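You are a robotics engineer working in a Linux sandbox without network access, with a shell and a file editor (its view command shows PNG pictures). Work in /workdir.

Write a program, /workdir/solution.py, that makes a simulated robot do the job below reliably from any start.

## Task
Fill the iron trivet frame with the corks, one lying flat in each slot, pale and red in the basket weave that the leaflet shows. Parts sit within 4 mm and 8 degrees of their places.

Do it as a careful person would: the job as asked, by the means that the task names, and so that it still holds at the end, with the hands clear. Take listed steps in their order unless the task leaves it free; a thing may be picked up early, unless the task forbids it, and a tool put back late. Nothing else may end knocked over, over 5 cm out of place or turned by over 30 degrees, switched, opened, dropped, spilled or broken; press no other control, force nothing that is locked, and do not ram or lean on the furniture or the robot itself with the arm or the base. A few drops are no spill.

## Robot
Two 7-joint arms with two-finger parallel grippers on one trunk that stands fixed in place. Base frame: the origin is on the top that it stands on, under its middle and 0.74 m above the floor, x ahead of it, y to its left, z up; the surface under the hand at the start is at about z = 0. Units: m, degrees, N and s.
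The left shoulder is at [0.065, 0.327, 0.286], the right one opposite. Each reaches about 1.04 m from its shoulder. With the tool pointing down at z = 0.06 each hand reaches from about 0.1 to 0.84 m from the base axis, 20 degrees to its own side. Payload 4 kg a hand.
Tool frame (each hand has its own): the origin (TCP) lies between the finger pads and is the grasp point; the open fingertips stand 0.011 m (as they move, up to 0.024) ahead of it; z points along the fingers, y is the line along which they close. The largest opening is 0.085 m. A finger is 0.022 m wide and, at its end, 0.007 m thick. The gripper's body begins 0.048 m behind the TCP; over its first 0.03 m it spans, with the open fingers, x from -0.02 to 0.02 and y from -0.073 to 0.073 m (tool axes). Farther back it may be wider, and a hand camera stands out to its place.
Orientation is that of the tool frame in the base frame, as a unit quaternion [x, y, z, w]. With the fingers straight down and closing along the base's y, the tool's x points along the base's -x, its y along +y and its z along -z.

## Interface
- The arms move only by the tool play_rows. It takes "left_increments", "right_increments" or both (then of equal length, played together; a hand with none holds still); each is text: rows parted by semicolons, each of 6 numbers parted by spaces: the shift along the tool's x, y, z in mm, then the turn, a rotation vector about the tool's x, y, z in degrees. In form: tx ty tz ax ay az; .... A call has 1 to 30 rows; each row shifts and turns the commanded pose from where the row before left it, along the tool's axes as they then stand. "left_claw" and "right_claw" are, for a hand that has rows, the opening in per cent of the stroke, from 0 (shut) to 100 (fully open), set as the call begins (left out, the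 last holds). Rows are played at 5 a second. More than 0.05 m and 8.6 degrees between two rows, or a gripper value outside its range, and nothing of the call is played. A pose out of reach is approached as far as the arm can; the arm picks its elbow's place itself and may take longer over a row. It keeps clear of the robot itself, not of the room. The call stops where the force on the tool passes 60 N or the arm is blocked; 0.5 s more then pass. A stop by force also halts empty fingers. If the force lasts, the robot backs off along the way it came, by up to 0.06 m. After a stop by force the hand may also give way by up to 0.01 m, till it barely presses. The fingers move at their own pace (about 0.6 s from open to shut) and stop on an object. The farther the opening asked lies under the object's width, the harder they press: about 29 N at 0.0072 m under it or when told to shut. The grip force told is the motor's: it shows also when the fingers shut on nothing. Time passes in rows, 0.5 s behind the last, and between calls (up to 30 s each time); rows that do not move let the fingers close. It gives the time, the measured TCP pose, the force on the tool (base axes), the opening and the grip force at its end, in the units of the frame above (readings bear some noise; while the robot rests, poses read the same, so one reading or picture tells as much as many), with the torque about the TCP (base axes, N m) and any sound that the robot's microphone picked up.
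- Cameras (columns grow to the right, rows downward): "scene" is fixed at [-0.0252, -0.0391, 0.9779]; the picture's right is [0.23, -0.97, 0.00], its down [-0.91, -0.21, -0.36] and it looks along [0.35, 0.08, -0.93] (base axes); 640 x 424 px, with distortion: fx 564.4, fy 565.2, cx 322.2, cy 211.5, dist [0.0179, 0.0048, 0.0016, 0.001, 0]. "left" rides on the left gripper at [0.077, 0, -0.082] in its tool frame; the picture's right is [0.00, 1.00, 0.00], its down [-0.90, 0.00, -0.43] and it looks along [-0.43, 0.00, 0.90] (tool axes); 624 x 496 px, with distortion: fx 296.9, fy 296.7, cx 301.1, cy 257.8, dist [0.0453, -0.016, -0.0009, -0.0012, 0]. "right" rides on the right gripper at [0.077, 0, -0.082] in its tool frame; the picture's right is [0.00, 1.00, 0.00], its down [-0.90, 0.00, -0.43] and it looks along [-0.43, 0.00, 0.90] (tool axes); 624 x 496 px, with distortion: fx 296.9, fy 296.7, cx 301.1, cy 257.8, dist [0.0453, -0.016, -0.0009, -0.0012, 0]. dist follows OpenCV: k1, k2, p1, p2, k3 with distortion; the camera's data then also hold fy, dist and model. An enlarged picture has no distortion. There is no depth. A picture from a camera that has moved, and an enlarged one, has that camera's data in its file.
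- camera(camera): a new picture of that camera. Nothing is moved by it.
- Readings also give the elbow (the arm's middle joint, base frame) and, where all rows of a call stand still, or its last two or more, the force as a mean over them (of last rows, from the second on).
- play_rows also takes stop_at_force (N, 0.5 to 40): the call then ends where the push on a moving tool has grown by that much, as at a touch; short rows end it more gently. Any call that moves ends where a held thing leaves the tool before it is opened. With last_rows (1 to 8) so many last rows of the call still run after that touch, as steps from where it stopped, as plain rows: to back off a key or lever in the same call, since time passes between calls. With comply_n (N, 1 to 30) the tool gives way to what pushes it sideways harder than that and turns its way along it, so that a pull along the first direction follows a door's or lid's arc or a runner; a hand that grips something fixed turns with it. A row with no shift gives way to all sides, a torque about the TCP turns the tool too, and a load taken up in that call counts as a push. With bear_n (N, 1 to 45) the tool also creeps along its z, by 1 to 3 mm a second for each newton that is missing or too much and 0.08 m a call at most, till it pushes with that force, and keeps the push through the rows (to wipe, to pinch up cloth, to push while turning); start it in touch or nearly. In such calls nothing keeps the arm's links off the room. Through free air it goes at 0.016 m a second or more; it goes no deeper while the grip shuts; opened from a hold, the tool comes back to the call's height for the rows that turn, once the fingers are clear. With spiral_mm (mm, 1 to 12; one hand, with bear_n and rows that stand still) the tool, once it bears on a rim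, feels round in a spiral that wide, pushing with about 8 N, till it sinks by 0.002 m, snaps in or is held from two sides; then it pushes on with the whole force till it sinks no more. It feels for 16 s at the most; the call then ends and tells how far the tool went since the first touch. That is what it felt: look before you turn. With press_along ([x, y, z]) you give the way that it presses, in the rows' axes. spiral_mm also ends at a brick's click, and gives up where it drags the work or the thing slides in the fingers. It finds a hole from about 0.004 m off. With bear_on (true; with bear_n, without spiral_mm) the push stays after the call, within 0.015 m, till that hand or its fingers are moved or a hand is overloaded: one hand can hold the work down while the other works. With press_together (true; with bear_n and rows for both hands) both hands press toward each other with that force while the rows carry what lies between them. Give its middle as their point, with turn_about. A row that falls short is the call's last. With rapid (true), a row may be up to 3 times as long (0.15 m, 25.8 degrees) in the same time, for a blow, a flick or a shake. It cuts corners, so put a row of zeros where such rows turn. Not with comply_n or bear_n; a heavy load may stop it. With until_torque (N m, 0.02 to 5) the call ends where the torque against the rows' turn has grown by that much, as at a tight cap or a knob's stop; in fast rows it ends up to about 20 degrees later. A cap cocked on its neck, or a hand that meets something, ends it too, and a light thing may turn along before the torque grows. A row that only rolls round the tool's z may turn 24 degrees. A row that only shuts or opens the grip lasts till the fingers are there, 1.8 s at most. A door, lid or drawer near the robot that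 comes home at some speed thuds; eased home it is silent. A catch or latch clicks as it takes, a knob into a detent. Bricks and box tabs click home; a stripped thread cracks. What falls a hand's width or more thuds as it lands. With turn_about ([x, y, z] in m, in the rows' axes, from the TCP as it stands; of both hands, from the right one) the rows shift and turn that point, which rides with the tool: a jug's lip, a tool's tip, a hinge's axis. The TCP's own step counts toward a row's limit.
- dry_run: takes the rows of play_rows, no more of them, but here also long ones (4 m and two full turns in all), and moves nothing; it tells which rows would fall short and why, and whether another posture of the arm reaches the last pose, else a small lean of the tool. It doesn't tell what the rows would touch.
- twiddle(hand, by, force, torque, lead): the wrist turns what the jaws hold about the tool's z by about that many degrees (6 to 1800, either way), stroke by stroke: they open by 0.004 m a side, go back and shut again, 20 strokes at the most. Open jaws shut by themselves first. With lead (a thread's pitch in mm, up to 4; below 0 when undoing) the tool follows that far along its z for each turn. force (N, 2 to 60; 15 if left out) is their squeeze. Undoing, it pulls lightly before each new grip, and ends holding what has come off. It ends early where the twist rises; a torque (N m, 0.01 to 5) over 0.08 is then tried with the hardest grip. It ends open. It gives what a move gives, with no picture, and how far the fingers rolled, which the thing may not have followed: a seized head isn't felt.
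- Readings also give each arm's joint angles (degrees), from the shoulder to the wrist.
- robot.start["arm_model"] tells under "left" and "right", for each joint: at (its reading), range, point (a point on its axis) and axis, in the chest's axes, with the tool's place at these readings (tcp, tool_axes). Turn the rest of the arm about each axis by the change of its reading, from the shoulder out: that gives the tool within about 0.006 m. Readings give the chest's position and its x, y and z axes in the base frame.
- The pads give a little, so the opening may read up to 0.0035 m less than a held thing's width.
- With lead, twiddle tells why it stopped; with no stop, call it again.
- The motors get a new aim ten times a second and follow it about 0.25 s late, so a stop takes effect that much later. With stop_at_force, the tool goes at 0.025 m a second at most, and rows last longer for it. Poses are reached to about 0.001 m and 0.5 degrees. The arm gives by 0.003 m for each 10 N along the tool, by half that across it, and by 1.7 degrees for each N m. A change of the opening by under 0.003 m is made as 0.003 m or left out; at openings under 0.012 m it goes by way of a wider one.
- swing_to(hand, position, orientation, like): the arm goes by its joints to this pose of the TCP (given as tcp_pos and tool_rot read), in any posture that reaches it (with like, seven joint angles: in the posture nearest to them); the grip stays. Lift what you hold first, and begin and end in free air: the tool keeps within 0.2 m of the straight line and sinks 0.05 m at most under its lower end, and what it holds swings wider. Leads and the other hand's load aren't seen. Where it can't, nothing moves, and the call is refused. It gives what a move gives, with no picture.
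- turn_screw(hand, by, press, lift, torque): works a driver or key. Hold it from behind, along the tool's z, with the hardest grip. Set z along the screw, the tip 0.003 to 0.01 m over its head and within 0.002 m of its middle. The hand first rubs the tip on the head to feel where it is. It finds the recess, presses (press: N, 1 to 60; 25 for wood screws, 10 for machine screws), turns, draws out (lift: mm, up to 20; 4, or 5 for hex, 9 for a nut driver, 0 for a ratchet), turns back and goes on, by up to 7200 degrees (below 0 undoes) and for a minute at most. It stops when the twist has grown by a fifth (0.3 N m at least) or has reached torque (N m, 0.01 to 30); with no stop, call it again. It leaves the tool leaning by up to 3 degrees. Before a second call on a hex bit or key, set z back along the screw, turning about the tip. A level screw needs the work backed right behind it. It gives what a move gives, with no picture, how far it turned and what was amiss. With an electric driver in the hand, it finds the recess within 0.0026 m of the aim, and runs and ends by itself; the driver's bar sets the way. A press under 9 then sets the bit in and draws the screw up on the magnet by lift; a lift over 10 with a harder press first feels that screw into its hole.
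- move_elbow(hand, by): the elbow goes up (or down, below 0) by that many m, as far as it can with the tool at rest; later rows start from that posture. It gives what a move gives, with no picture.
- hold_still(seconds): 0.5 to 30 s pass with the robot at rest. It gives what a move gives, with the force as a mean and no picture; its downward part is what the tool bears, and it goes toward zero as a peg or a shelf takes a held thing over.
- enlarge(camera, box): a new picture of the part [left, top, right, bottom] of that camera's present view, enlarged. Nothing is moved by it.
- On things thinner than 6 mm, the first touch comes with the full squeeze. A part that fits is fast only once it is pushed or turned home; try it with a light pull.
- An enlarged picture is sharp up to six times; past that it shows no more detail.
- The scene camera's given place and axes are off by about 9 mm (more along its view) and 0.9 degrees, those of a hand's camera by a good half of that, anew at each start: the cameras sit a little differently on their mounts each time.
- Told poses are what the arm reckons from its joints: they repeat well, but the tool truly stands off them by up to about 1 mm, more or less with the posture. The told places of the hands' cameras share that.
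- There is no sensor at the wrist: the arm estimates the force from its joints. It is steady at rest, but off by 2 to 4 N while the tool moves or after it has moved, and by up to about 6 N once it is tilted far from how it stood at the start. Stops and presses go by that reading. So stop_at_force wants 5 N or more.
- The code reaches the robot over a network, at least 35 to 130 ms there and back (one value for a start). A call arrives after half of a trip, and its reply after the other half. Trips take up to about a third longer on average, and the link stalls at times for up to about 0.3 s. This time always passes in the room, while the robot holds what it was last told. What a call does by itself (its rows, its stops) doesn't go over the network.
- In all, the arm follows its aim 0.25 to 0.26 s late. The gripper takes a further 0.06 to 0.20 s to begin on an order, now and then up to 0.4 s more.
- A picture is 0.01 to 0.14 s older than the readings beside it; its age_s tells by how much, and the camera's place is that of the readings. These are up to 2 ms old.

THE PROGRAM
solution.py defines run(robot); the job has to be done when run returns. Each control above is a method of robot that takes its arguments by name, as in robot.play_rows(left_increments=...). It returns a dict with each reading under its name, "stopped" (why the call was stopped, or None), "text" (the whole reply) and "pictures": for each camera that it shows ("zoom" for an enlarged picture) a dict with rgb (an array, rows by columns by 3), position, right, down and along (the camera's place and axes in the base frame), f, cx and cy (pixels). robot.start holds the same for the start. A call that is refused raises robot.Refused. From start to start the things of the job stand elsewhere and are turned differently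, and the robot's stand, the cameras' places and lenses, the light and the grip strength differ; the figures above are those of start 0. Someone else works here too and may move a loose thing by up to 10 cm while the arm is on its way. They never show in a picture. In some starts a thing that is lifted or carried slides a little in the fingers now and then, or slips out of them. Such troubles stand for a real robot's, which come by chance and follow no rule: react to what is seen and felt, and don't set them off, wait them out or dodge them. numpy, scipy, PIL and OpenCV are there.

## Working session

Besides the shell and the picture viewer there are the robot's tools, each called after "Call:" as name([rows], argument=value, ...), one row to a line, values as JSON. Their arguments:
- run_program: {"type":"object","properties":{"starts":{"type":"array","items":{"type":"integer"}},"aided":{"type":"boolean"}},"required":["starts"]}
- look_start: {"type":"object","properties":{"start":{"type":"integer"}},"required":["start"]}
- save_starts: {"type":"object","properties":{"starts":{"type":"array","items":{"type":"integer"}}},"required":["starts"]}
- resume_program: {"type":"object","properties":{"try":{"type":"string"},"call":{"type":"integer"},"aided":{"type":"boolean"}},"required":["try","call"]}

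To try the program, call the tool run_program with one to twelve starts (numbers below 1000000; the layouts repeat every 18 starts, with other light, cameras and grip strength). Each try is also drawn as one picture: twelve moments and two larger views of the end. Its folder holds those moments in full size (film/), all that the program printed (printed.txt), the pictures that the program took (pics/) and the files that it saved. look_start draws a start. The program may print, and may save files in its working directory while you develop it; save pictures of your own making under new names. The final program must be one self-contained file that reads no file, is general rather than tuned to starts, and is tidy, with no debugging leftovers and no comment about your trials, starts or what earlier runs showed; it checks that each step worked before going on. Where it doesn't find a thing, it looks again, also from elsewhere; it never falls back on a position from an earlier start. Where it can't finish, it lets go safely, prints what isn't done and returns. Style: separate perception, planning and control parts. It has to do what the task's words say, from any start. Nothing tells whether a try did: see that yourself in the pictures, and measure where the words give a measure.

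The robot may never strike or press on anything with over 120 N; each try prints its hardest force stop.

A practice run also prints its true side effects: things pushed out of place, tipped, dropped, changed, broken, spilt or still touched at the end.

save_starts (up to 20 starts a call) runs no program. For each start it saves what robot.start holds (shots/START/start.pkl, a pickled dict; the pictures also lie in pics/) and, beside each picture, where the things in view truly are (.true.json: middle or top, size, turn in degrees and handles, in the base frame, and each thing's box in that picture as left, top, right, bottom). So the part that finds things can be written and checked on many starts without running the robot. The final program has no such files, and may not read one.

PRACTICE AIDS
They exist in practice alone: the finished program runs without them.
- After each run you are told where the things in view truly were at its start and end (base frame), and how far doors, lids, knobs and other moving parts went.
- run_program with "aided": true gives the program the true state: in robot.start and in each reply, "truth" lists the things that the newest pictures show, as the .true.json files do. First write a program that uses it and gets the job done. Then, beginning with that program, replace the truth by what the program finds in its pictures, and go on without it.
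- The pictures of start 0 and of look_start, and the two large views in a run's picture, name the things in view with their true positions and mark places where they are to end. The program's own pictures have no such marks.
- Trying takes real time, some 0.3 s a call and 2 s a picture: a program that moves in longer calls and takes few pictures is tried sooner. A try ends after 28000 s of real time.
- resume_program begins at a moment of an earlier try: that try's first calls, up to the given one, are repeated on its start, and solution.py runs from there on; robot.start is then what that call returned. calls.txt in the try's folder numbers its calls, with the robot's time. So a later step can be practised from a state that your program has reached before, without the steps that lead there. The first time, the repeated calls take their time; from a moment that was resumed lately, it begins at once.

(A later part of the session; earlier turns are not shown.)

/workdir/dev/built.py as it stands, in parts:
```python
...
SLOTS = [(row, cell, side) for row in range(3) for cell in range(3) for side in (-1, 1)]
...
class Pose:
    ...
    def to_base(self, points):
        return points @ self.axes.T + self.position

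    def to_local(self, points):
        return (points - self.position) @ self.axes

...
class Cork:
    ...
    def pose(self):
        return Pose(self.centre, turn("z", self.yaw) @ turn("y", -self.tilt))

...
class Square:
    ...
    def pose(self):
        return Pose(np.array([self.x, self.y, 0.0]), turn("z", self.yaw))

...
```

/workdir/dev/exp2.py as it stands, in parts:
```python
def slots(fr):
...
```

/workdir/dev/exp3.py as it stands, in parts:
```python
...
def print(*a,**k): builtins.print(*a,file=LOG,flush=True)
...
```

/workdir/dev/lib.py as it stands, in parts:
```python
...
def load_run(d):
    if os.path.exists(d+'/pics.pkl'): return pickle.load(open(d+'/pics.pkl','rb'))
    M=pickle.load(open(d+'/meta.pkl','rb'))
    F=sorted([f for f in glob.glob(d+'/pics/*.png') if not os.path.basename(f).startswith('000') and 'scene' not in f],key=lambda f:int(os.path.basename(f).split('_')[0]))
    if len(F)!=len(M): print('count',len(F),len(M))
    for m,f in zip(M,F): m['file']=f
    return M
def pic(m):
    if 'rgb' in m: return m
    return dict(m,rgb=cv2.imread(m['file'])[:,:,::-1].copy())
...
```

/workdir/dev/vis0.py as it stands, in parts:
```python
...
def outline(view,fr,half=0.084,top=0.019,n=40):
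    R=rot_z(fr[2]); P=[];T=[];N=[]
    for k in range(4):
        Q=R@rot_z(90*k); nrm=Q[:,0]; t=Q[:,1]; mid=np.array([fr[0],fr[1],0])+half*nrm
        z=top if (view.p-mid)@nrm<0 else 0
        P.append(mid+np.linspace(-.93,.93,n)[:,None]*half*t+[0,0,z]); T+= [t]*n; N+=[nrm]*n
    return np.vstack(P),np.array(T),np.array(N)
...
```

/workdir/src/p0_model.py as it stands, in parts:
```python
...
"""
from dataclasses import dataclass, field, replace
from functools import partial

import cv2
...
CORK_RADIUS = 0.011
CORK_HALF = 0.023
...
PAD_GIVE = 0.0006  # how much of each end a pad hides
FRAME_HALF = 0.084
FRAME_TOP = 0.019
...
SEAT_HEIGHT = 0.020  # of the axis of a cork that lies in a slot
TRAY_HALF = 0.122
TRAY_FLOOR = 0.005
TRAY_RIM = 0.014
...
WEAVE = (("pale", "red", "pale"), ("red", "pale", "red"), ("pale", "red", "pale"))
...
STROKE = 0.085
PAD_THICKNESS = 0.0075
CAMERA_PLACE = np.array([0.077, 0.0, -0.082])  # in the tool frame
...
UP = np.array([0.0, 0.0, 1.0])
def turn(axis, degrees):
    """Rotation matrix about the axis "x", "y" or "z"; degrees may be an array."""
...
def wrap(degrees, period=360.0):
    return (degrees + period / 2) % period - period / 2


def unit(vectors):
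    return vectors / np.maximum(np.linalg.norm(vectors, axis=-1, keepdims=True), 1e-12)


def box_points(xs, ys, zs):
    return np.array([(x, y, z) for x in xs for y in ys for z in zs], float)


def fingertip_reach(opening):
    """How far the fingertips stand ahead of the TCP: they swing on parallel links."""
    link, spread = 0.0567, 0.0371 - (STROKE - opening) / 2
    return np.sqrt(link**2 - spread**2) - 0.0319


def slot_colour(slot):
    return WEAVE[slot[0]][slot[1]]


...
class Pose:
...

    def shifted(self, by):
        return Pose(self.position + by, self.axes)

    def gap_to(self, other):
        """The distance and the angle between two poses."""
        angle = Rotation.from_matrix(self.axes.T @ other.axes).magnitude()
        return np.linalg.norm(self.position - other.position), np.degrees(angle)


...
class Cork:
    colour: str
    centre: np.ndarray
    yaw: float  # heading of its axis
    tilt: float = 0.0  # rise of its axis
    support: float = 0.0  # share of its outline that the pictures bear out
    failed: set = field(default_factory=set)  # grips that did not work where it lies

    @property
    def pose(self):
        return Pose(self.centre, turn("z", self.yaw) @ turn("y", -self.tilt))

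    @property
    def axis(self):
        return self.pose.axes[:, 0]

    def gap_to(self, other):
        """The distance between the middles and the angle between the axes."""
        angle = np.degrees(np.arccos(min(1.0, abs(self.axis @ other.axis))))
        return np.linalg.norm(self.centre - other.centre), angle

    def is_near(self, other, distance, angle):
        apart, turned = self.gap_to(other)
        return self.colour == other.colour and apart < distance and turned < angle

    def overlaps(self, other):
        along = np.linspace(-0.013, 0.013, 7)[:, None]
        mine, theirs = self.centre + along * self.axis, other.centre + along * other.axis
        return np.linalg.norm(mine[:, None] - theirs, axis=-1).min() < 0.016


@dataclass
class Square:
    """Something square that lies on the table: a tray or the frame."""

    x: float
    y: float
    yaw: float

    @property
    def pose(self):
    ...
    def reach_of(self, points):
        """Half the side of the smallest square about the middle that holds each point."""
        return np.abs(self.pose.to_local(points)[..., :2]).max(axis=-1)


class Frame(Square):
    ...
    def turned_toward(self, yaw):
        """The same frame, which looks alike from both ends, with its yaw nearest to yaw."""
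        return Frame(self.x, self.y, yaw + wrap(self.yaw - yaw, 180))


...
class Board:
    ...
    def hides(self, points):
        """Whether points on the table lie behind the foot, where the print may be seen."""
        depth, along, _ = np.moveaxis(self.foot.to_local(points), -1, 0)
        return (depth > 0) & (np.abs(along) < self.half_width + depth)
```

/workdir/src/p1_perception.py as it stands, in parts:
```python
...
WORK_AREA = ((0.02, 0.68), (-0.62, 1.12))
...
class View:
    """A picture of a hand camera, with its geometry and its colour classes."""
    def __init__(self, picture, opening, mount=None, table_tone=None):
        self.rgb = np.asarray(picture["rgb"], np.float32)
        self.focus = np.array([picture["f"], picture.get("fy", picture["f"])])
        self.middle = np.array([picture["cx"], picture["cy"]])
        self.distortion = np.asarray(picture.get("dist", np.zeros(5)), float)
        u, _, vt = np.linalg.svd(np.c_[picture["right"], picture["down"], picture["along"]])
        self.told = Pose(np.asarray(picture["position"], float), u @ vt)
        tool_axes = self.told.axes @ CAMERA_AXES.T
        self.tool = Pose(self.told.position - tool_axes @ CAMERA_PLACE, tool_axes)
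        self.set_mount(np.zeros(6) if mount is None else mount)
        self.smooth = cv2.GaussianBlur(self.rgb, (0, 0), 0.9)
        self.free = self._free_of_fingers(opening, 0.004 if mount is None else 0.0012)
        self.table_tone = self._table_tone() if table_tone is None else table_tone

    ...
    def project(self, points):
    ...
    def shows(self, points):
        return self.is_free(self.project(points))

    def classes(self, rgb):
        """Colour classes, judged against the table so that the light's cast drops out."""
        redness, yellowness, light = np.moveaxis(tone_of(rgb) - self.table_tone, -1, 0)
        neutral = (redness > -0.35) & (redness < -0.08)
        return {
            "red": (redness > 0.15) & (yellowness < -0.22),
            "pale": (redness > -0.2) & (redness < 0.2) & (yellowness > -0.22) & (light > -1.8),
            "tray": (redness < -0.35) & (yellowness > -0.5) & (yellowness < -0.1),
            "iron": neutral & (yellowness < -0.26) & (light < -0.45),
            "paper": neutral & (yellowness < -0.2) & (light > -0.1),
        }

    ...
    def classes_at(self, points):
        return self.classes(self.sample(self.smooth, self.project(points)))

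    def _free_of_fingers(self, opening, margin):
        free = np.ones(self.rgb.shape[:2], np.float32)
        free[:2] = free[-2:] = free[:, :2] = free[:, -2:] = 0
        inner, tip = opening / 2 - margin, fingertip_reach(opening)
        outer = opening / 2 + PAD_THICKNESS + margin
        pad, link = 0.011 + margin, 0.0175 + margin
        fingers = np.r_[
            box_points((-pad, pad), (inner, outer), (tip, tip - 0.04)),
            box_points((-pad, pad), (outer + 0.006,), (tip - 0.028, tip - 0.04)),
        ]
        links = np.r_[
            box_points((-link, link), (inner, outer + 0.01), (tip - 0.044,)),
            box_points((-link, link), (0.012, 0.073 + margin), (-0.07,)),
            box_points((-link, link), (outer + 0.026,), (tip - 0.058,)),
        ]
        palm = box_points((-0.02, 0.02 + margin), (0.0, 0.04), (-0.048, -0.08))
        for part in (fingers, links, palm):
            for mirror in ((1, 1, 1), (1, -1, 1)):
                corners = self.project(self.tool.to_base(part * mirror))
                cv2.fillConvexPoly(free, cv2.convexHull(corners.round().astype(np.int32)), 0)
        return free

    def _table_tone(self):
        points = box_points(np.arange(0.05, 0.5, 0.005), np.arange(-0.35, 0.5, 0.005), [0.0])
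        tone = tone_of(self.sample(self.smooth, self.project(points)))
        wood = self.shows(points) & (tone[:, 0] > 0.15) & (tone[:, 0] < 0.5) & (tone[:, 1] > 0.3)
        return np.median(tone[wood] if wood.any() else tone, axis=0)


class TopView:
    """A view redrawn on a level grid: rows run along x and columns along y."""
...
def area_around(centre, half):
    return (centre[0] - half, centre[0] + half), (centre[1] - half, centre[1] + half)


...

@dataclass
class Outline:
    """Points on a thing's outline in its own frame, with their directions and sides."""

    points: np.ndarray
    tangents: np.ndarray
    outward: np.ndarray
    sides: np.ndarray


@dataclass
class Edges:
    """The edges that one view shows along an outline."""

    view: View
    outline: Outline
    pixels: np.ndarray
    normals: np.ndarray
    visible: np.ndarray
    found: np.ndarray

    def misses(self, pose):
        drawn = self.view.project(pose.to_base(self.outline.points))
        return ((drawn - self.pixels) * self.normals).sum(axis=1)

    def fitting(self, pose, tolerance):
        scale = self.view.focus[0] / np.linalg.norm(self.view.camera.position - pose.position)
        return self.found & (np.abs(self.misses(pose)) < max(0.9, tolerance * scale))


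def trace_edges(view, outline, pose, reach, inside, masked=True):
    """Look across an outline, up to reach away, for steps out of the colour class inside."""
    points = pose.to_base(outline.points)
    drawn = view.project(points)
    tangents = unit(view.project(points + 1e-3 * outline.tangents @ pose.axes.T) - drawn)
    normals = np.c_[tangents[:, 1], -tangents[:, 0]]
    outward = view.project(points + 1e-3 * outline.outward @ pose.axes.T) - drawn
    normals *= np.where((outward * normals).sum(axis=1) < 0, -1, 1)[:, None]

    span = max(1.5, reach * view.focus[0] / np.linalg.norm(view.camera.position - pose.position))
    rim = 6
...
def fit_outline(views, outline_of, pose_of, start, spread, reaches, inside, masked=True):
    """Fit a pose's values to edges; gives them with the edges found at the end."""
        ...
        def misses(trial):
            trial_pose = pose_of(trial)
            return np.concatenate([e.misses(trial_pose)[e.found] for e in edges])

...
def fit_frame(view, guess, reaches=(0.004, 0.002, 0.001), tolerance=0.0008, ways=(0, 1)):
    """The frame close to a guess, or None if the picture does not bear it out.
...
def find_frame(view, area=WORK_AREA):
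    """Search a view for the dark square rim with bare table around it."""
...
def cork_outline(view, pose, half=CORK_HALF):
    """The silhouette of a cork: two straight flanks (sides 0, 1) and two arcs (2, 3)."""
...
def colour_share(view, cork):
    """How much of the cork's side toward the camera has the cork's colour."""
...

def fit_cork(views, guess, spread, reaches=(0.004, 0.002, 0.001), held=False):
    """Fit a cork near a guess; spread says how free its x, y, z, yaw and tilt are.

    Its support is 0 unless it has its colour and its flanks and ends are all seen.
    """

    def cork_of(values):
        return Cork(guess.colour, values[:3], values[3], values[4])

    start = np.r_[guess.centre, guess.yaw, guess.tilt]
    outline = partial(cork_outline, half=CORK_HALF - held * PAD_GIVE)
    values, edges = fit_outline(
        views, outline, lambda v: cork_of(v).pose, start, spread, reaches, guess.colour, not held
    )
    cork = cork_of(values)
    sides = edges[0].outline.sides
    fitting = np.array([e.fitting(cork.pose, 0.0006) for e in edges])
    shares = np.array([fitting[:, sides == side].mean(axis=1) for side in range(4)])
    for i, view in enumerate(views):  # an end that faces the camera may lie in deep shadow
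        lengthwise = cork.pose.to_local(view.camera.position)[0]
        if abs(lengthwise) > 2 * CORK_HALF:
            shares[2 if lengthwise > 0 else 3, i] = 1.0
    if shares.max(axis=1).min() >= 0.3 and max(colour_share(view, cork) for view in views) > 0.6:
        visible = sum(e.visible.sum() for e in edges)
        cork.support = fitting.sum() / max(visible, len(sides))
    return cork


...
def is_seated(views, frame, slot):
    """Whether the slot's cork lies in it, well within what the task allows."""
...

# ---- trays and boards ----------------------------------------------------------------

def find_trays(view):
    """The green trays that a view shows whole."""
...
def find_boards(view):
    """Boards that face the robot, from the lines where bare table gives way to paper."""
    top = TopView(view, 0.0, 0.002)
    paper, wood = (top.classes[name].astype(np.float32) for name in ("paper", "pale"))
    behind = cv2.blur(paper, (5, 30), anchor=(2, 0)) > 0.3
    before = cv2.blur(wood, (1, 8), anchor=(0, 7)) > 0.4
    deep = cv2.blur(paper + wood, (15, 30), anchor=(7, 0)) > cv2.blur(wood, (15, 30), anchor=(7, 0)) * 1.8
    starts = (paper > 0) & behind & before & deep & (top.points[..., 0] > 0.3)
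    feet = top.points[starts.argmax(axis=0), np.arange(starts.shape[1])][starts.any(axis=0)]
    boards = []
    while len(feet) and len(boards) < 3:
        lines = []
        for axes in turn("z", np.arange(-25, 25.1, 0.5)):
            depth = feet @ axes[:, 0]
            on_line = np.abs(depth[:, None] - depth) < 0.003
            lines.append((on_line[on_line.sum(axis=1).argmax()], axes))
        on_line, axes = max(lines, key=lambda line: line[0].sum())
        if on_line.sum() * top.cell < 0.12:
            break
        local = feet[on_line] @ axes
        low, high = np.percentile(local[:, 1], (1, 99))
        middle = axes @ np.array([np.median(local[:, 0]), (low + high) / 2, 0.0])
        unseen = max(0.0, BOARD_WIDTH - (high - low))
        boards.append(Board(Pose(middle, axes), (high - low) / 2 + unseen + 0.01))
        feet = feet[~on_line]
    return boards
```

View /workdir/my/t.png

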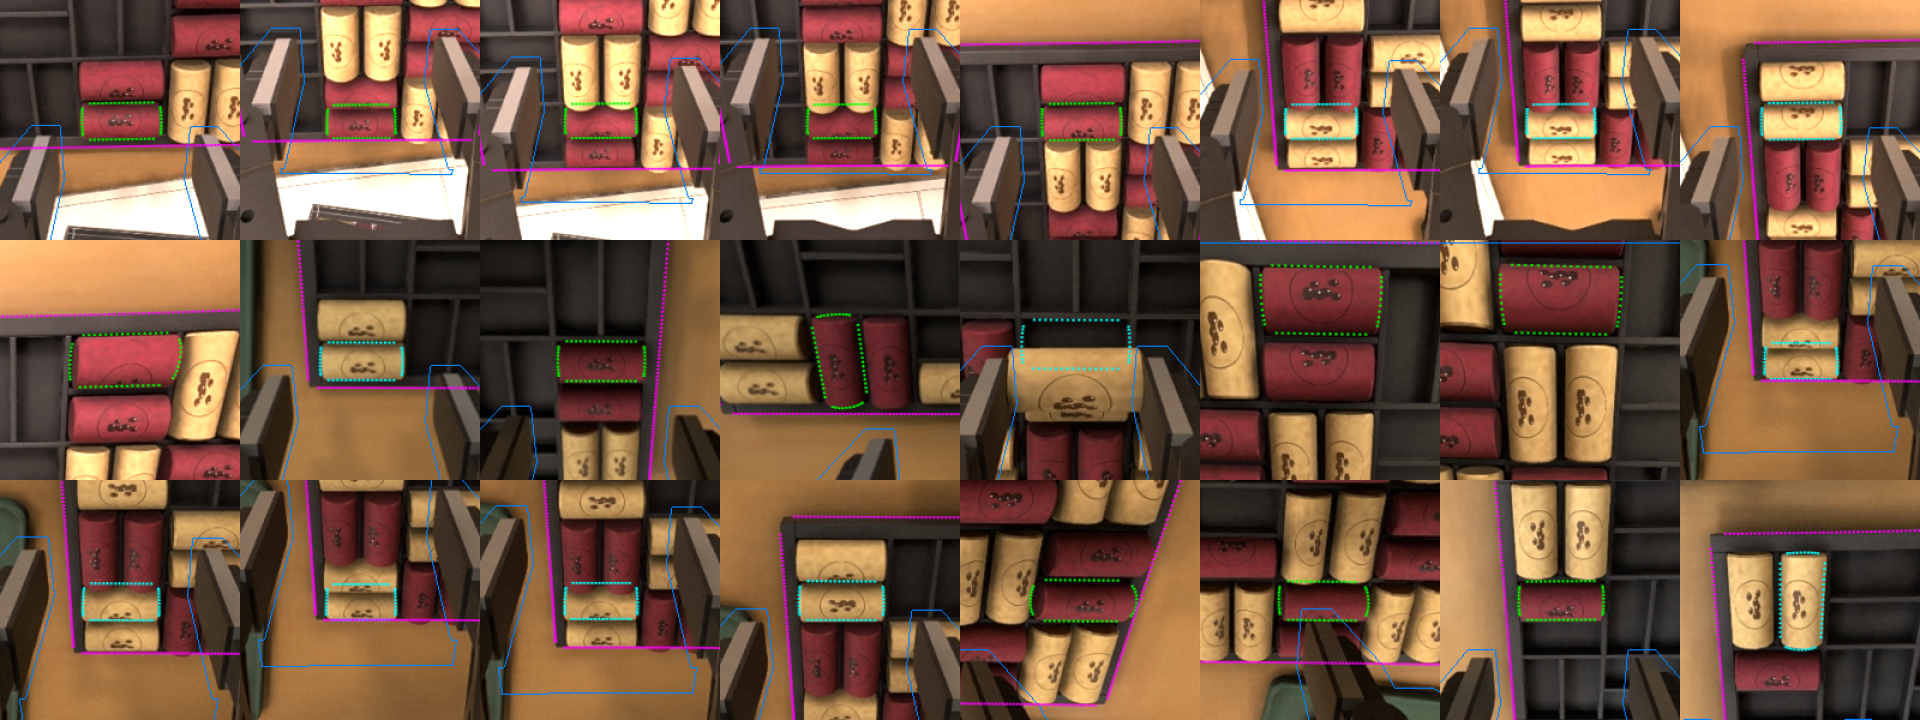

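```bash
cd /workdir/dev; cat > t15.py <<'EOF'
from lib import *
cal=pickle.load(open('cal6.pkl','rb'))
A=[]
for d in sorted(glob.glob('../runs/006_*')):
    M=load_run(d)
    for m in M:
        tag=m['tag'].split()[-1]
        if tag not in ('after',): continue
        mt,tone,f=cal[d,m['hand']]; v=View(pic(m),m['width'],mt,tone)
        g=fit_frame(v,f,ways=()) or f
        for s in SLOTS:
            seat=g.seat(s)
            own=np.linalg.norm((v.tool.to_base(np.array([0,0,0.022]))-seat.centre)[:2])<0.008
            if not own: continue
            cof=lambda x: Cork(seat.colour,x[:3],x[3],x[4])
            x,(e,)=fit_outline([v],cork_outline,lambda x:cof(x).pose,np.r_[seat.centre,seat.yaw,0],(0.002,0.002,0.0003,3,0.1),(0.0025,0.0015,0.0008),seat.colour)
            c=cof(x); fit=e.fitting(c.pose,0.0006); ms=e.misses(c.pose); S=e.outline.sides
            A.append((*seat.pose.to_local(c.centre)[:2]*1e3,c.yaw-seat.yaw))
            if not is_seated([v],g,s): print(d[-3:],m['tag'],seat.colour,np.array([e.found[S==k].mean() for k in range(4)]),np.array([fit[S==k].mean() for k in range(4)]),np.array([np.median(ms[(S==k)]) for k in range(4)]),round(colour_share(v,c),2),np.array(A[-1]))
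A=np.array(A); print(np.percentile(A,(0,5,50,95,100),axis=0))
EOF
python3 t15.py
```

```text
t12 3 after red [1. 1. 1. 1.] [1.  0.  1.  0.8] [-0.21 -1.28  0.16  0.52] 0.96 [-0.16 -0.29  0.02]
t13 2 after red [0.25 1.   1.   1.  ] [0. 1. 1. 1.] [1.7  0.   0.07 0.07] 1.0 [-0.19  0.62  0.25]
t13 3 after red [0. 1. 1. 1.] [0.  1.  0.7 1. ] [1.61 0.03 0.26 0.38] 0.96 [ 0.03  0.08 -0.07]
t13 7 after red [0.19 1.   1.   1.  ] [0.19 0.62 1.   0.9 ] [1.77 0.41 0.13 0.05] 0.98 [-1.44 -0.16 -0.22]
t13 10 after red [1.   0.19 1.   1.  ] [1.   0.19 0.7  1.  ] [-0.02  1.25 -0.25 -0.1 ] 0.98 [0.09 0.   0.07]
t13 11 after red [1.   0.88 1.   1.  ] [0.25 0.88 0.9  1.  ] [-1.25 -0.12 -0.01  0.03] 1.0 [-0.28  0.4  -0.16]
t13 14 after red [1.   0.62 1.   1.  ] [1.   0.25 1.   1.  ] [0.02 1.   0.13 0.04] 1.0 [-1.28  0.04  0.26]
t14 0 after pale [1. 1. 1. 1.] [0. 1. 1. 1.] [-1.82 -0.14  0.12  0.08] 1.0 [ 0.1  -0.39 -0.01]
t14 10 after red [1. 1. 1. 1.] [1. 0. 1. 1.] [-0.18 -1.56  0.05 -0.06] 0.98 [ 0.36  0.25 -0.14]
[[-1.44 -1.6  -1.09]
 [-0.95 -1.24 -0.46]
 [ 0.07 -0.15  0.07]
 [ 1.04  0.75  0.65]
 [ 1.65  1.14  0.85]]
```

```bash
cd /workdir; python3 - <<'EOF'
p='src/p0_model.py'; s=open(p).read()
s=s.replace("from dataclasses import dataclass, field, replace\nfrom functools import partial\n",
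"from collections import Counter\nfrom contextlib import suppress\nfrom dataclasses import dataclass, field, replace\nfrom functools import partial\nfrom itertools import product\n")
s=s.replace('''    def shifted(self, by):''','''    def carrying(self, other):
        """The pose in the base frame of one that is given in this frame."""
        return Pose(self.to_base(other.position), self.axes @ other.axes)

    def inverse(self):
        return Pose(-self.position @ self.axes, self.axes.T)

    def shifted(self, by):''')
s=s.replace('''    failed: set = field(default_factory=set)  # grips that did not work where it lies

''','''    failures: Counter = field(default_factory=Counter)  # of each way to grip it where it lies

    @classmethod
    def at(cls, colour, pose):
        axis = pose.axes[:, 0]
        return cls(colour, pose.position, heading(axis), np.degrees(np.arcsin(axis[2])))

''')
s=s.replace('''def box_points(''','''def heading(vector):
    return np.degrees(np.arctan2(vector[1], vector[0]))


def box_points(''')
s=s.replace('''        return np.linalg.norm(mine[:, None] - theirs, axis=-1).min() < 0.016
''','''        return np.linalg.norm(mine[:, None] - theirs, axis=-1).min() < 0.016

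    def height_at(self, points, margin):
        """The height of its upper side, widened by margin, at points; 0 beside it."""
        along, across, _ = ((points - self.centre) @ turn("z", self.yaw)).T
        across = np.maximum(np.abs(across) - margin, 0.0)
        sine, cosine = np.sin(np.radians(self.tilt)), np.cos(np.radians(self.tilt))
        extent = CORK_HALF * cosine + CORK_RADIUS * abs(sine) + margin
        bulge = np.sqrt(np.maximum(CORK_RADIUS**2 - across**2, 0.0))
        top = self.centre[2] + np.clip(along / cosine, -CORK_HALF, CORK_HALF) * sine + bulge
        return np.where((np.abs(along) < extent) & (across < CORK_RADIUS), top, 0.0)
''')
s=s.rstrip('\n')+'''


@dataclass
class World:
    """What is known of the table."""

    frame: Frame = None
    trays: list = field(default_factory=list)
    boards: list = field(default_factory=list)
    loose: list = field(default_factory=list)  # corks that are neither seated nor held
    filled: set = field(default_factory=set)
    covered: set = field(default_factory=set)  # slots that are neither filled nor seen empty

    def corks(self):
        return self.loose + [self.frame.seat(slot) for slot in self.filled]

    def is_on_frame(self, cork):
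        return self.frame is not None and self.frame.reach_of(cork.centre) < FRAME_HALF + 0.005

    def lies_flat(self, cork):
        low = cork.centre[2] < TRAY_FLOOR + CORK_RADIUS + 0.004
        return low and abs(cork.tilt) < 7 and not self.is_on_frame(cork)

    def ground(self, points, without=None):
        """The height of whatever is under each point, apart from the cork without."""
        height = np.where(self.frame.reach_of(points) < FRAME_HALF + 0.001, FRAME_TOP, 0.0)
        for tray in self.trays:
            inward = TRAY_HALF - tray.reach_of(points)
            level = np.where(inward < 0.008, TRAY_RIM, TRAY_FLOOR)
            height = np.maximum(height, np.where(inward > -0.002, level, 0.0))
        for cork in self.corks():
            if cork is not without and np.linalg.norm(cork.centre - points.mean(axis=0)) < 0.12:
                height = np.maximum(height, cork.height_at(points, 0.001))
        return height

    def take_in(self, found, was_in_sight):
        """Let newly found corks stand for the known ones that were in sight."""
        found = [c for c in found if not any(board.hides(c.centre) for board in self.boards)]
        for new, old in product(found, self.loose):
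            if new.is_near(old, 0.006, 10):
                new.failures = old.failures
        unseen = [c for c in self.loose if not was_in_sight(c)]
        self.loose = found + [c for c in unseen if not any(c.overlaps(new) for new in found)]


'''
open(p,'w').write(s)

p='src/p1_perception.py'; s=open(p).read()
s=s.replace('''    def classes(self, rgb):''','''    def shows_cork(self, cork, margin=0.006):
        half, radius = CORK_HALF + margin, CORK_RADIUS + margin
        return self.shows(cork.pose.to_base(box_points((-half, half), (-radius, radius), [0]))).all()

    def hide(self, *point_sets):
        """Take the hull of each set of points out of what the view is said to show."""
        for points in point_sets:
            hull = cv2.convexHull(self.project(points).round().astype(np.int32))
            cv2.fillConvexPoly(self.free, hull, 0)

    def hide_cork(self, cork):
        self.hide(cork.pose.to_base(1.1 * cork_outline(self, cork.pose).points))

    def classes(self, rgb):''')
s=s.replace('''        self.free = self._free_of_fingers(opening, 0.004 if mount is None else 0.0012)
''','''        self.free = np.pad(np.ones(np.subtract(self.rgb.shape[:2], 4), np.float32), 2)
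        self._hide_gripper(opening, 0.004 if mount is None else 0.0012)
''')
s=s.replace('''    def _free_of_fingers(self, opening, margin):
        free = np.ones(self.rgb.shape[:2], np.float32)
        free[:2] = free[-2:] = free[:, :2] = free[:, -2:] = 0
''','''    def _hide_gripper(self, opening, margin):
''')
a=s.index("        for part in (fingers, links, palm):"); b=s.index("    def _table_tone")
s=s[:a]+'''        for part in (fingers, links, palm):
            self.hide(self.tool.to_base(part), self.tool.to_base(part * (1, -1, 1)))

'''+s[b:]

a=s.index("def fit_cork("); b=s.index("# ---- trays and boards")
s=s[:a]+'''def fit_cork(views, guess, spread, reaches, held=False):
    """Fit a cork near a guess; spread says how free its x, y, z, yaw and tilt are.

    Its support is 0 unless it has its colour and three of its four sides are seen:
    one may lie in deep shadow or behind a neighbour.
    """

    def cork_of(values):
        return Cork(guess.colour, values[:3], values[3], values[4])

    start = np.r_[guess.centre, guess.yaw, guess.tilt]
    outline = partial(cork_outline, half=CORK_HALF - held * PAD_GIVE)
    values, edges = fit_outline(
        views, outline, lambda v: cork_of(v).pose, start, spread, reaches, guess.colour, not held
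    )
    cork = cork_of(values)
    sides = edges[0].outline.sides
    fitting = np.array([e.fitting(cork.pose, 0.0006) for e in edges])
    shares = sorted(fitting[:, sides == side].mean(axis=1).max() for side in range(4))
    if shares[1] >= 0.4 and max(colour_share(view, cork) for view in views) > 0.6:
        visible = sum(e.visible.sum() for e in edges)
        cork.support = fitting.sum() / max(visible, len(sides))
    return cork


def cork_guesses(top):
    """Places where a top view shows an oblong of a cork's colour, with edges all round."""
    log = np.log(top.rgb + 10.0)
    slopes = [cv2.Sobel(log, -1, *order, scale=1 / 8) for order in ((0, 1), (1, 0))]
    pad = round(0.04 / top.cell)
    rows, columns = top.seen.shape
    xx, xy, yy = (
        np.pad((slopes[i] * slopes[j]).sum(axis=2) * top.seen, pad)
        for i, j in ((0, 0), (0, 1), (1, 1))
    )
    masks = {c: np.pad(top.classes[c].astype(np.float32), pad) for c in ("pale", "red")}

    def edges_across(direction):
        x, y, _ = direction
        strength = np.sqrt(np.maximum(xx * x * x + 2 * xy * x * y + yy * y * y, 0.0))
        return cv2.dilate(np.clip((strength - 0.03) / 0.07, 0, 1), np.ones((2, 2), np.uint8))

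    def mean_over(image, axes, along, across):
        shifts = (box_points(along, across, [0]) @ axes.T / top.cell).round().astype(int) + pad
        return np.mean([image[i : i + rows : 2, j : j + columns : 2] for i, j, _ in shifts], 0)

    yaws = np.arange(0, 180, 10.0)
    lengthwise, crosswise = np.linspace(-0.017, 0.017, 6), np.array([-0.005, 0, 0.005])
    scores = {colour: [] for colour in masks}
    for axes in turn("z", yaws):
        ends, flanks = edges_across(axes[:, 0]), edges_across(axes[:, 1])
        shape = 1 - 0.5 * mean_over(flanks, axes, lengthwise[[0, -1]], crosswise * 0.8)
        for sign in (1, -1):
            flank = [mean_over(flanks, axes, lengthwise, [sign * w]) for w in (0.011, 0.0135)]
            end = [mean_over(ends, axes, [sign * n], crosswise) for n in (0.023, 0.026, 0.029)]
            shape = shape * np.max(flank, axis=0) * np.sqrt(np.max(end, axis=0))
        for colour, mask in masks.items():
            scores[colour].append(shape * mean_over(mask, axes, lengthwise, crosswise * 1.3) ** 2)
    guesses = []
    for colour, stack in scores.items():
        best, yaw = np.max(stack, axis=0), yaws[np.argmax(stack, axis=0)]
        best = cv2.GaussianBlur(best.astype(np.float32), (0, 0), 0.6)
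        peaks = (best > 0.12) & (best == cv2.dilate(best, np.ones((5, 5), np.uint8)))
        for i, j in zip(*np.nonzero(peaks)):
            guesses.append(Cork(colour, top.points[2 * i, 2 * j], yaw[i, j], support=best[i, j]))
    return sorted(guesses, key=lambda cork: -cork.support)[:80]


def without_overlaps(corks):
    kept = []
    for cork in sorted(corks, key=lambda c: -c.support):
        if not any(cork.overlaps(other) for other in kept):
            kept.append(cork)
    return kept


def moved_to_height(view, cork, height):
    """The cork moved along the line of sight, so that it looks much the same."""
    ray = cork.centre - view.camera.position
    return replace(cork, centre=cork.centre + ray * (height - cork.centre[2]) / ray[2])


def surroundings(view, cork):
    """The share of each colour class on a ring around a cork."""
    ring = turn("z", np.arange(0, 360, 15.0))[:, :, 0] * 0.032
    classes = view.classes_at(cork.centre + ring - CORK_RADIUS * UP)
    return {name: mask.mean() for name, mask in classes.items()}


def is_in_work_area(view, cork):
    """Whether a cork is surrounded by the table and the things of the job."""
    around = surroundings(view, cork)
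    return sum(around[name] for name in ("tray", "pale", "iron", "red")) > 0.55


def find_lying_corks(view, area=WORK_AREA):
    """Corks that lie flat on the table or a tray."""
    corks = []
    for guess in cork_guesses(TopView(view, TRAY_FLOOR + CORK_RADIUS, 0.0015, area)):
        if is_in_work_area(view, guess):
            on_tray = surroundings(view, guess)["tray"] > 0.42
            guess = moved_to_height(view, guess, CORK_RADIUS + on_tray * TRAY_FLOOR)
            spread = (0.006, 0.006, 0.0003, 10.0, 0.05)
            corks.append(fit_cork([view], guess, spread, (0.006, 0.003, 0.0015)))
    return without_overlaps([cork for cork in corks if cork.support > 0.65])


def find_corks_in_depth(views, area, seated):
    """Corks at any height and tilt, other than the seated ones, from two views."""
    corks = []
    for view in views:
        for guess in cork_guesses(TopView(view, 0.025, 0.0015, area)):
            starts = [moved_to_height(view, guess, z) for z in (0.014, 0.022, 0.031, 0.04)]
            known = seated + [cork for cork in corks if cork.support > 0.8]
            if any(s.is_near(c, 0.006, 12) for s, c in product(starts, known)):
                continue
            if is_in_work_area(view, guess):
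                spread, reaches = (0.006, 0.006, 0.006, 10.0, 12.0), (0.006, 0.004, 0.002, 0.001)
                corks += [fit_cork(views, start, spread, reaches) for start in starts]
    likely = [c for c in corks if c.support > 0.6 and CORK_RADIUS - 0.004 < c.centre[2] < 0.05]
    return without_overlaps([c for c in likely if not any(c.overlaps(k) for k in seated)])


def refit_cork(view, cork):
    """A cork of known height and tilt in a new view, or None if it is no longer there."""
    fit = fit_cork([view], cork, (0.003, 0.003, 0.001, 4.0, 2.0), (0.004, 0.002, 0.001))
    return fit if fit.support > 0.55 else None


def find_held_cork(view, expected):
    """The cork that the pads hold by its ends; it may have slid from where it is expected."""
    fits = []
    for aside, out in ((0, 0), (0, 4), (-4, 2), (4, 2), (0, 8), (0, -4), (-5, 7), (5, 7)):
        guess = replace(expected, centre=expected.centre + view.tool.axes @ (aside, 0, out) / 1000)
        spread, reaches = (0.003, 0.003, 0.003, 0.7, 0.5), (0.003, 0.0015, 0.0008)
        cork = fit_cork([view], guess, spread, reaches, held=True)
        if cork.support > 0.7 and abs(view.tool.to_local(cork.centre)[1]) < 0.002:
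            fits.append(cork)
            if cork.support > 0.9:
                break
    return max(fits, key=lambda cork: cork.support, default=None)


def is_seated(views, frame, slot):
    """Whether the slot's cork lies in it, well within what the task allows."""
    seat = frame.seat(slot)
    height, tilt = (0.003, 4.0) if len(views) > 1 else (0.0003, 0.1)
    cork = fit_cork(views, seat, (0.002, 0.002, height, 3.0, tilt), (0.0025, 0.0015, 0.0008))
    along, across, above = np.abs(seat.pose.to_local(cork.centre))
    in_place = along < 0.0025 and across < 0.0025 and above < 0.003
    return cork.support > 0.5 and in_place and cork.gap_to(seat)[1] < (4 if len(views) > 1 else 3)


def is_free_of_corks(view, points):
    """Whether no cork shows at those of the points that are in sight."""
    classes = view.classes_at(points)
    in_sight = view.shows(points)
    return ((classes["pale"] | classes["red"]) & in_sight).sum() <= 0.15 * max(in_sight.sum(), 15)


def is_empty(view, frame, slot):
    mouth = box_points(np.linspace(-0.017, 0.017, 9), (-0.003, 0, 0.003), [0.0])
    return is_free_of_corks(view, frame.seat(slot).pose.to_base(mouth))


'''+s[b:]
s=s.replace('''    deep = cv2.blur(paper + wood, (15, 30), anchor=(7, 0)) > cv2.blur(wood, (15, 30), anchor=(7, 0)) * 1.8
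''','''    deep = cv2.blur(paper - 0.8 * wood, (15, 30), anchor=(7, 0)) > 0
''')
s=s.rstrip('\n')+'\n\n\n'
open(p,'w').write(s)
EOF
cat > src/p2_planning.py <<'EOF'
# ======================================================================================
# Planning
# ======================================================================================

SIDE = {"left": 1, "right": -1}
LEFT_SHOULDER = np.array([0.06, 0.33, 0.2858])
UPPER_ARM, FOREARM, WRIST_TO_TCP = 0.4208, 0.3143, 0.3095
JOINT_LIMITS = np.array([175, 126, 175, 145, 175, 117, 175.0])
ELBOW_SWIVELS = np.arange(-40, 41, 10.0)
FINGERS_DOWN = np.diag([-1.0, 1.0, -1.0])

# Balls that enclose the hand, its camera and the wrist: x, y, z in the tool frame, radius.
HAND_BALLS = np.array(
    [(0, y, 0.006, 0.018) for y in (-0.03, 0.03)]
    + [(0, y, -0.058, 0.026) for y in (-0.048, 0.048)]
    + [(0, 0, z, 0.05) for z in (-0.11, -0.16, -0.21, -0.26, -0.31)]
    + [(0.08, 0, -0.095, 0.036)]
)
BOARD_MARGIN = 0.008
SWING_FLOOR = 0.055  # no part of the hand goes lower than this while the arm swings
HOVER = 0.07
LOWEST_RELEASE = 0.027  # of the cork's axis over a slot
CHANGE_OF_ARMS = 4.0  # in units of posture cost


# ---- the arms ------------------------------------------------------------------------


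def shoulder_of(hand):
    return LEFT_SHOULDER * (1, SIDE[hand], 1)


def tool_pose(hand, joints):
    q = joints * np.array([-SIDE[hand], 1, SIDE[hand], 1, SIDE[hand], 1, SIDE[hand]])
    upper = turn("z", q[0]) @ turn("y", q[1]) @ turn("z", q[2])
    fore = upper @ turn("y", q[3])
    tool = fore @ turn("z", q[4]) @ turn("y", q[5]) @ turn("z", q[6] + 180)
    arm = UPPER_ARM * upper[:, 2] + FOREARM * fore[:, 2] + WRIST_TO_TCP * tool[:, 2]
    return Pose(shoulder_of(hand) + arm, tool)


def zyz_angles(matrices):
    first = np.arctan2(matrices[:, 1, 2], matrices[:, 0, 2])
    last = np.arctan2(matrices[:, 2, 1], -matrices[:, 2, 0])
    return np.degrees([first, np.arccos(np.clip(matrices[:, 2, 2], -1, 1)), last]).T


def posture(hand, pose):
    """The cost and joint angles of the easiest elbow-up posture; inf if out of reach."""
    reach = pose.position - WRIST_TO_TCP * pose.axes[:, 2] - shoulder_of(hand)
    span, line = np.linalg.norm(reach), unit(reach)
    along = (UPPER_ARM**2 - FOREARM**2 + span**2) / (2 * span)
    if along >= UPPER_ARM:
        return np.inf, None
    above, swivel = unit(UP - line * line[2]), np.radians(ELBOW_SWIVELS)[:, None]
    outward = np.cos(swivel) * above + np.sin(swivel) * np.cross(line, above)
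    elbow = along * line + np.sqrt(UPPER_ARM**2 - along**2) * outward
    upper, fore = unit(elbow), unit(reach - elbow)
    hinge = unit(np.cross(upper, fore))
    upper_axes, fore_axes = (np.stack([np.cross(hinge, z), hinge, z], -1) for z in (upper, fore))

    shoulder = zyz_angles(upper_axes)
    leans_back = np.abs(shoulder[:, 2:]) > 90
    shoulder = np.where(leans_back, shoulder * (1, -1, 1) + (180, 0, 180), shoulder)
    bend = np.degrees(np.arccos((upper * fore).sum(axis=1)))
    wrist = zyz_angles(fore_axes.transpose(0, 2, 1) @ pose.axes @ turn("z", 180))
    side = SIDE[hand]
    joints = wrap(np.c_[shoulder * (-side, 1, side), bend, wrist * (side, 1, side)])

    margins = np.delete(JOINT_LIMITS - np.abs(joints), 3, axis=1)
    cost = np.abs(ELBOW_SWIVELS) / 30 + np.maximum(0, 35 - margins).sum(axis=1) / 15
    cost += np.maximum(0, bend - 139) / 3 + np.maximum(0, 35 - bend) / 10
    cost += np.maximum(0, 22 - joints[:, 5]) / 10
    cost[(margins.min(axis=1) < 10) | (bend > JOINT_LIMITS[3] - 2.5) | (bend < 15)] = np.inf
    return cost.min(), joints[cost.argmin()]


def clears_boards(world, pose):
    centres, radii = pose.to_base(HAND_BALLS[:, :3]), HAND_BALLS[:, 3]
    return all((board.distance(centres) > radii + BOARD_MARGIN).all() for board in world.boards)


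def pose_cost(world, hand, pose):
    """Like posture, and inf where the hand would come too near a board."""
    return posture(hand, pose) if clears_boards(world, pose) else (np.inf, None)


def lowest_point(pose):
    return (pose.to_base(HAND_BALLS[:, :3])[:, 2] - HAND_BALLS[:, 3]).min()


def swing_routes(world, hand, joints, goal):
    """Lists of poses with joint angles that lead to the goal and keep clear of the room."""
    here = tool_pose(hand, joints)
    for first, last in ((0, 0), (0, 0.08), (0.08, 0), (0.08, 0.08), (0.16, 0.16), (0.25, 0.25)):
        raised = [pose.shifted(by * UP) for pose, by in ((here, first), (goal, last)) if by]
        costs, postures = zip(*(posture(hand, pose) for pose in raised + [goal]))
        if np.isfinite(costs).all():
            legs = zip((joints,) + postures, postures)
            passed = [tool_pose(hand, q) for a, b in legs for q in np.linspace(a, b, 25)[2:]]
            floor = min(SWING_FLOOR, lowest_point(here), lowest_point(goal) - 0.005)
            if all(clears_boards(world, p) and lowest_point(p) > floor for p in passed):
                yield list(zip(raised + [goal], postures))


def rows_through(start, way, step, turn_step):
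    """Increments along the tool's axes that lead through poses, in straight lines."""
    rows = []
    for goal in way:
        distance, angle = start.gap_to(goal)
        count = int(np.ceil(max(1, distance / step, angle / turn_step)))
        shift = (goal.position - start.position) / count * 1000
        twist = Rotation.from_matrix(start.axes.T @ goal.axes).as_rotvec(degrees=True) / count
        for k in range(count):
            axes = start.axes @ Rotation.from_rotvec(k * twist, degrees=True).as_matrix()
            rows.append(" ".join(f"{value:.3f}" for value in np.r_[shift @ axes, twist]))
        start = goal
    return rows


# ---- where to look from --------------------------------------------------------------


def look_pose(spot, yaw, distance, lean=15.0):
    """A pose from which a spot shows a little above the picture's middle, clear of the fingers."""
    axes = turn("z", yaw) @ FINGERS_DOWN @ turn("y", lean)
    sight = axes @ turn("y", -15.0) @ UP
    return Pose(np.array([spot[0], spot[1], 0.0]) - distance * sight - axes @ CAMERA_PLACE, axes)


def easiest(world, hand, choices):
    """Of (extra cost, poses) choices, the cheapest whose poses are all in reach, or None."""
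    rated = [
        (extra + sum(pose_cost(world, hand, pose)[0] for pose in poses) / len(poses), poses)
        for extra, poses in choices
    ]
    return min((r for r in rated if np.isfinite(r[0])), key=lambda r: r[0], default=None)


def overview_choices(spot, distance):
    return [(abs(yaw) / 15, [look_pose(spot, yaw, distance)]) for yaw in range(-90, 91, 15)]


def stereo_choices(spot, wanted_yaw):
    """Pairs of poses side by side over a spot."""
    choices = []
    for yaw in range(-135, 136, 15):
        middle = look_pose(spot, yaw, 0.3)
        pair = [middle.shifted(side * 0.05 * middle.axes[:, 1]) for side in (1, -1)]
        choices.append((abs(yaw - wanted_yaw) / 30, pair))
    return choices


def calibration_choices(frame):
    """Sets of poses that show the frame from different sides, heights and slants."""
    shots = ((0, 0.27, 15), (45, 0.35, 22), (90, 0.24, 0))
    choices = []
    for first, way in product(range(-90, 91, 30), (1, -1)):
        poses = [look_pose((frame.x, frame.y), first + way * a, d, lean) for a, d, lean in shots]
        choices.append((abs(first + way * 45) / 90, poses))
    return choices


def search_spots(world):
    """Spots to look at for missing corks, the likeliest first."""
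    grid = product((0.16, 0.36), world.frame.y + np.arange(-0.5, 0.51, 0.2))
    nearest_first = sorted(grid, key=lambda spot: abs(spot[1] - world.frame.y))
    return [(thing.x, thing.y) for thing in world.trays + [world.frame]] + nearest_first


# ---- grips ---------------------------------------------------------------------------


@dataclass(frozen=True)
class Hold:
    """A way to hold a cork."""

    width: float
    openings: tuple  # to come down with, the roomiest first
    depths: tuple  # how far the fingertips pass the cork's axis, the best first
    turns: tuple  # of the hand against the cork
    shifts: tuple  # along the cork
    cost: float


BY_ENDS = Hold(2 * CORK_HALF, (0.059, 0.053), (0.002, 0.0, -0.002, -0.004), (90, -90), (0,), 0)
BY_SIDES = Hold(2 * CORK_RADIUS, (0.036, 0.029), (0.005, 0.002), (0, 180), (0, -0.013, 0.013), 12)
RELEASE_GAP = 0.0058  # how far the jaws open to let go
PICK_LEANS = (-20, -10, 0, 10, 20, 30, 38, 45)
PLACE_LEANS = (-10, 0, 10, 20, 30, 40)


@dataclass
class Grip:
    hand: str
    cork: Cork
    hold: Hold
    pose: Pose
    opening: float
    cost: float

    @property
    def kind(self):
        """What tells this grip from others that are worth a try when it has failed."""
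        return self.hand, self.hold, self.pose.axes[0, 1] > self.pose.axes[1, 1]


def hand_at(cork, turned, lean, offset):
    """The pose at which the cork's middle has the given offset in the tool frame."""
    axes = cork.pose.axes @ turn("z", turned) @ FINGERS_DOWN @ turn("y", lean)
    return Pose(cork.centre - axes @ offset, axes)


def finger_clearance(world, pose, width, opening, without=None):
    """How far the fingers stay above things while they move between width and opening."""
    edges, outer = np.linspace(-0.011, 0.011, 5), opening / 2 + PAD_THICKNESS
    tip = fingertip_reach(width)
    finger = np.r_[
        box_points(edges, np.linspace(width / 2 + 0.002, outer, 5), (tip, tip - 0.012)),
        box_points(edges, (outer + 0.007,), (tip - 0.025,)),
        box_points(edges * 1.6, (outer + 0.012, outer + 0.024), (tip - 0.048,)),
    ]
    points = pose.to_base(np.r_[finger, finger * (1, -1, 1)])
    return (points[:, 2] - world.ground(points, without)).min()


def lean_cost(lean):
    return abs(lean) * (0.06 if lean < 0 else 0.03)


def best_grip(world, hand, joints, cork, holds=(BY_ENDS, BY_SIDES)):
    """The cheapest grip on a cork that leaves room for the fingers, or None."""
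    grips = []
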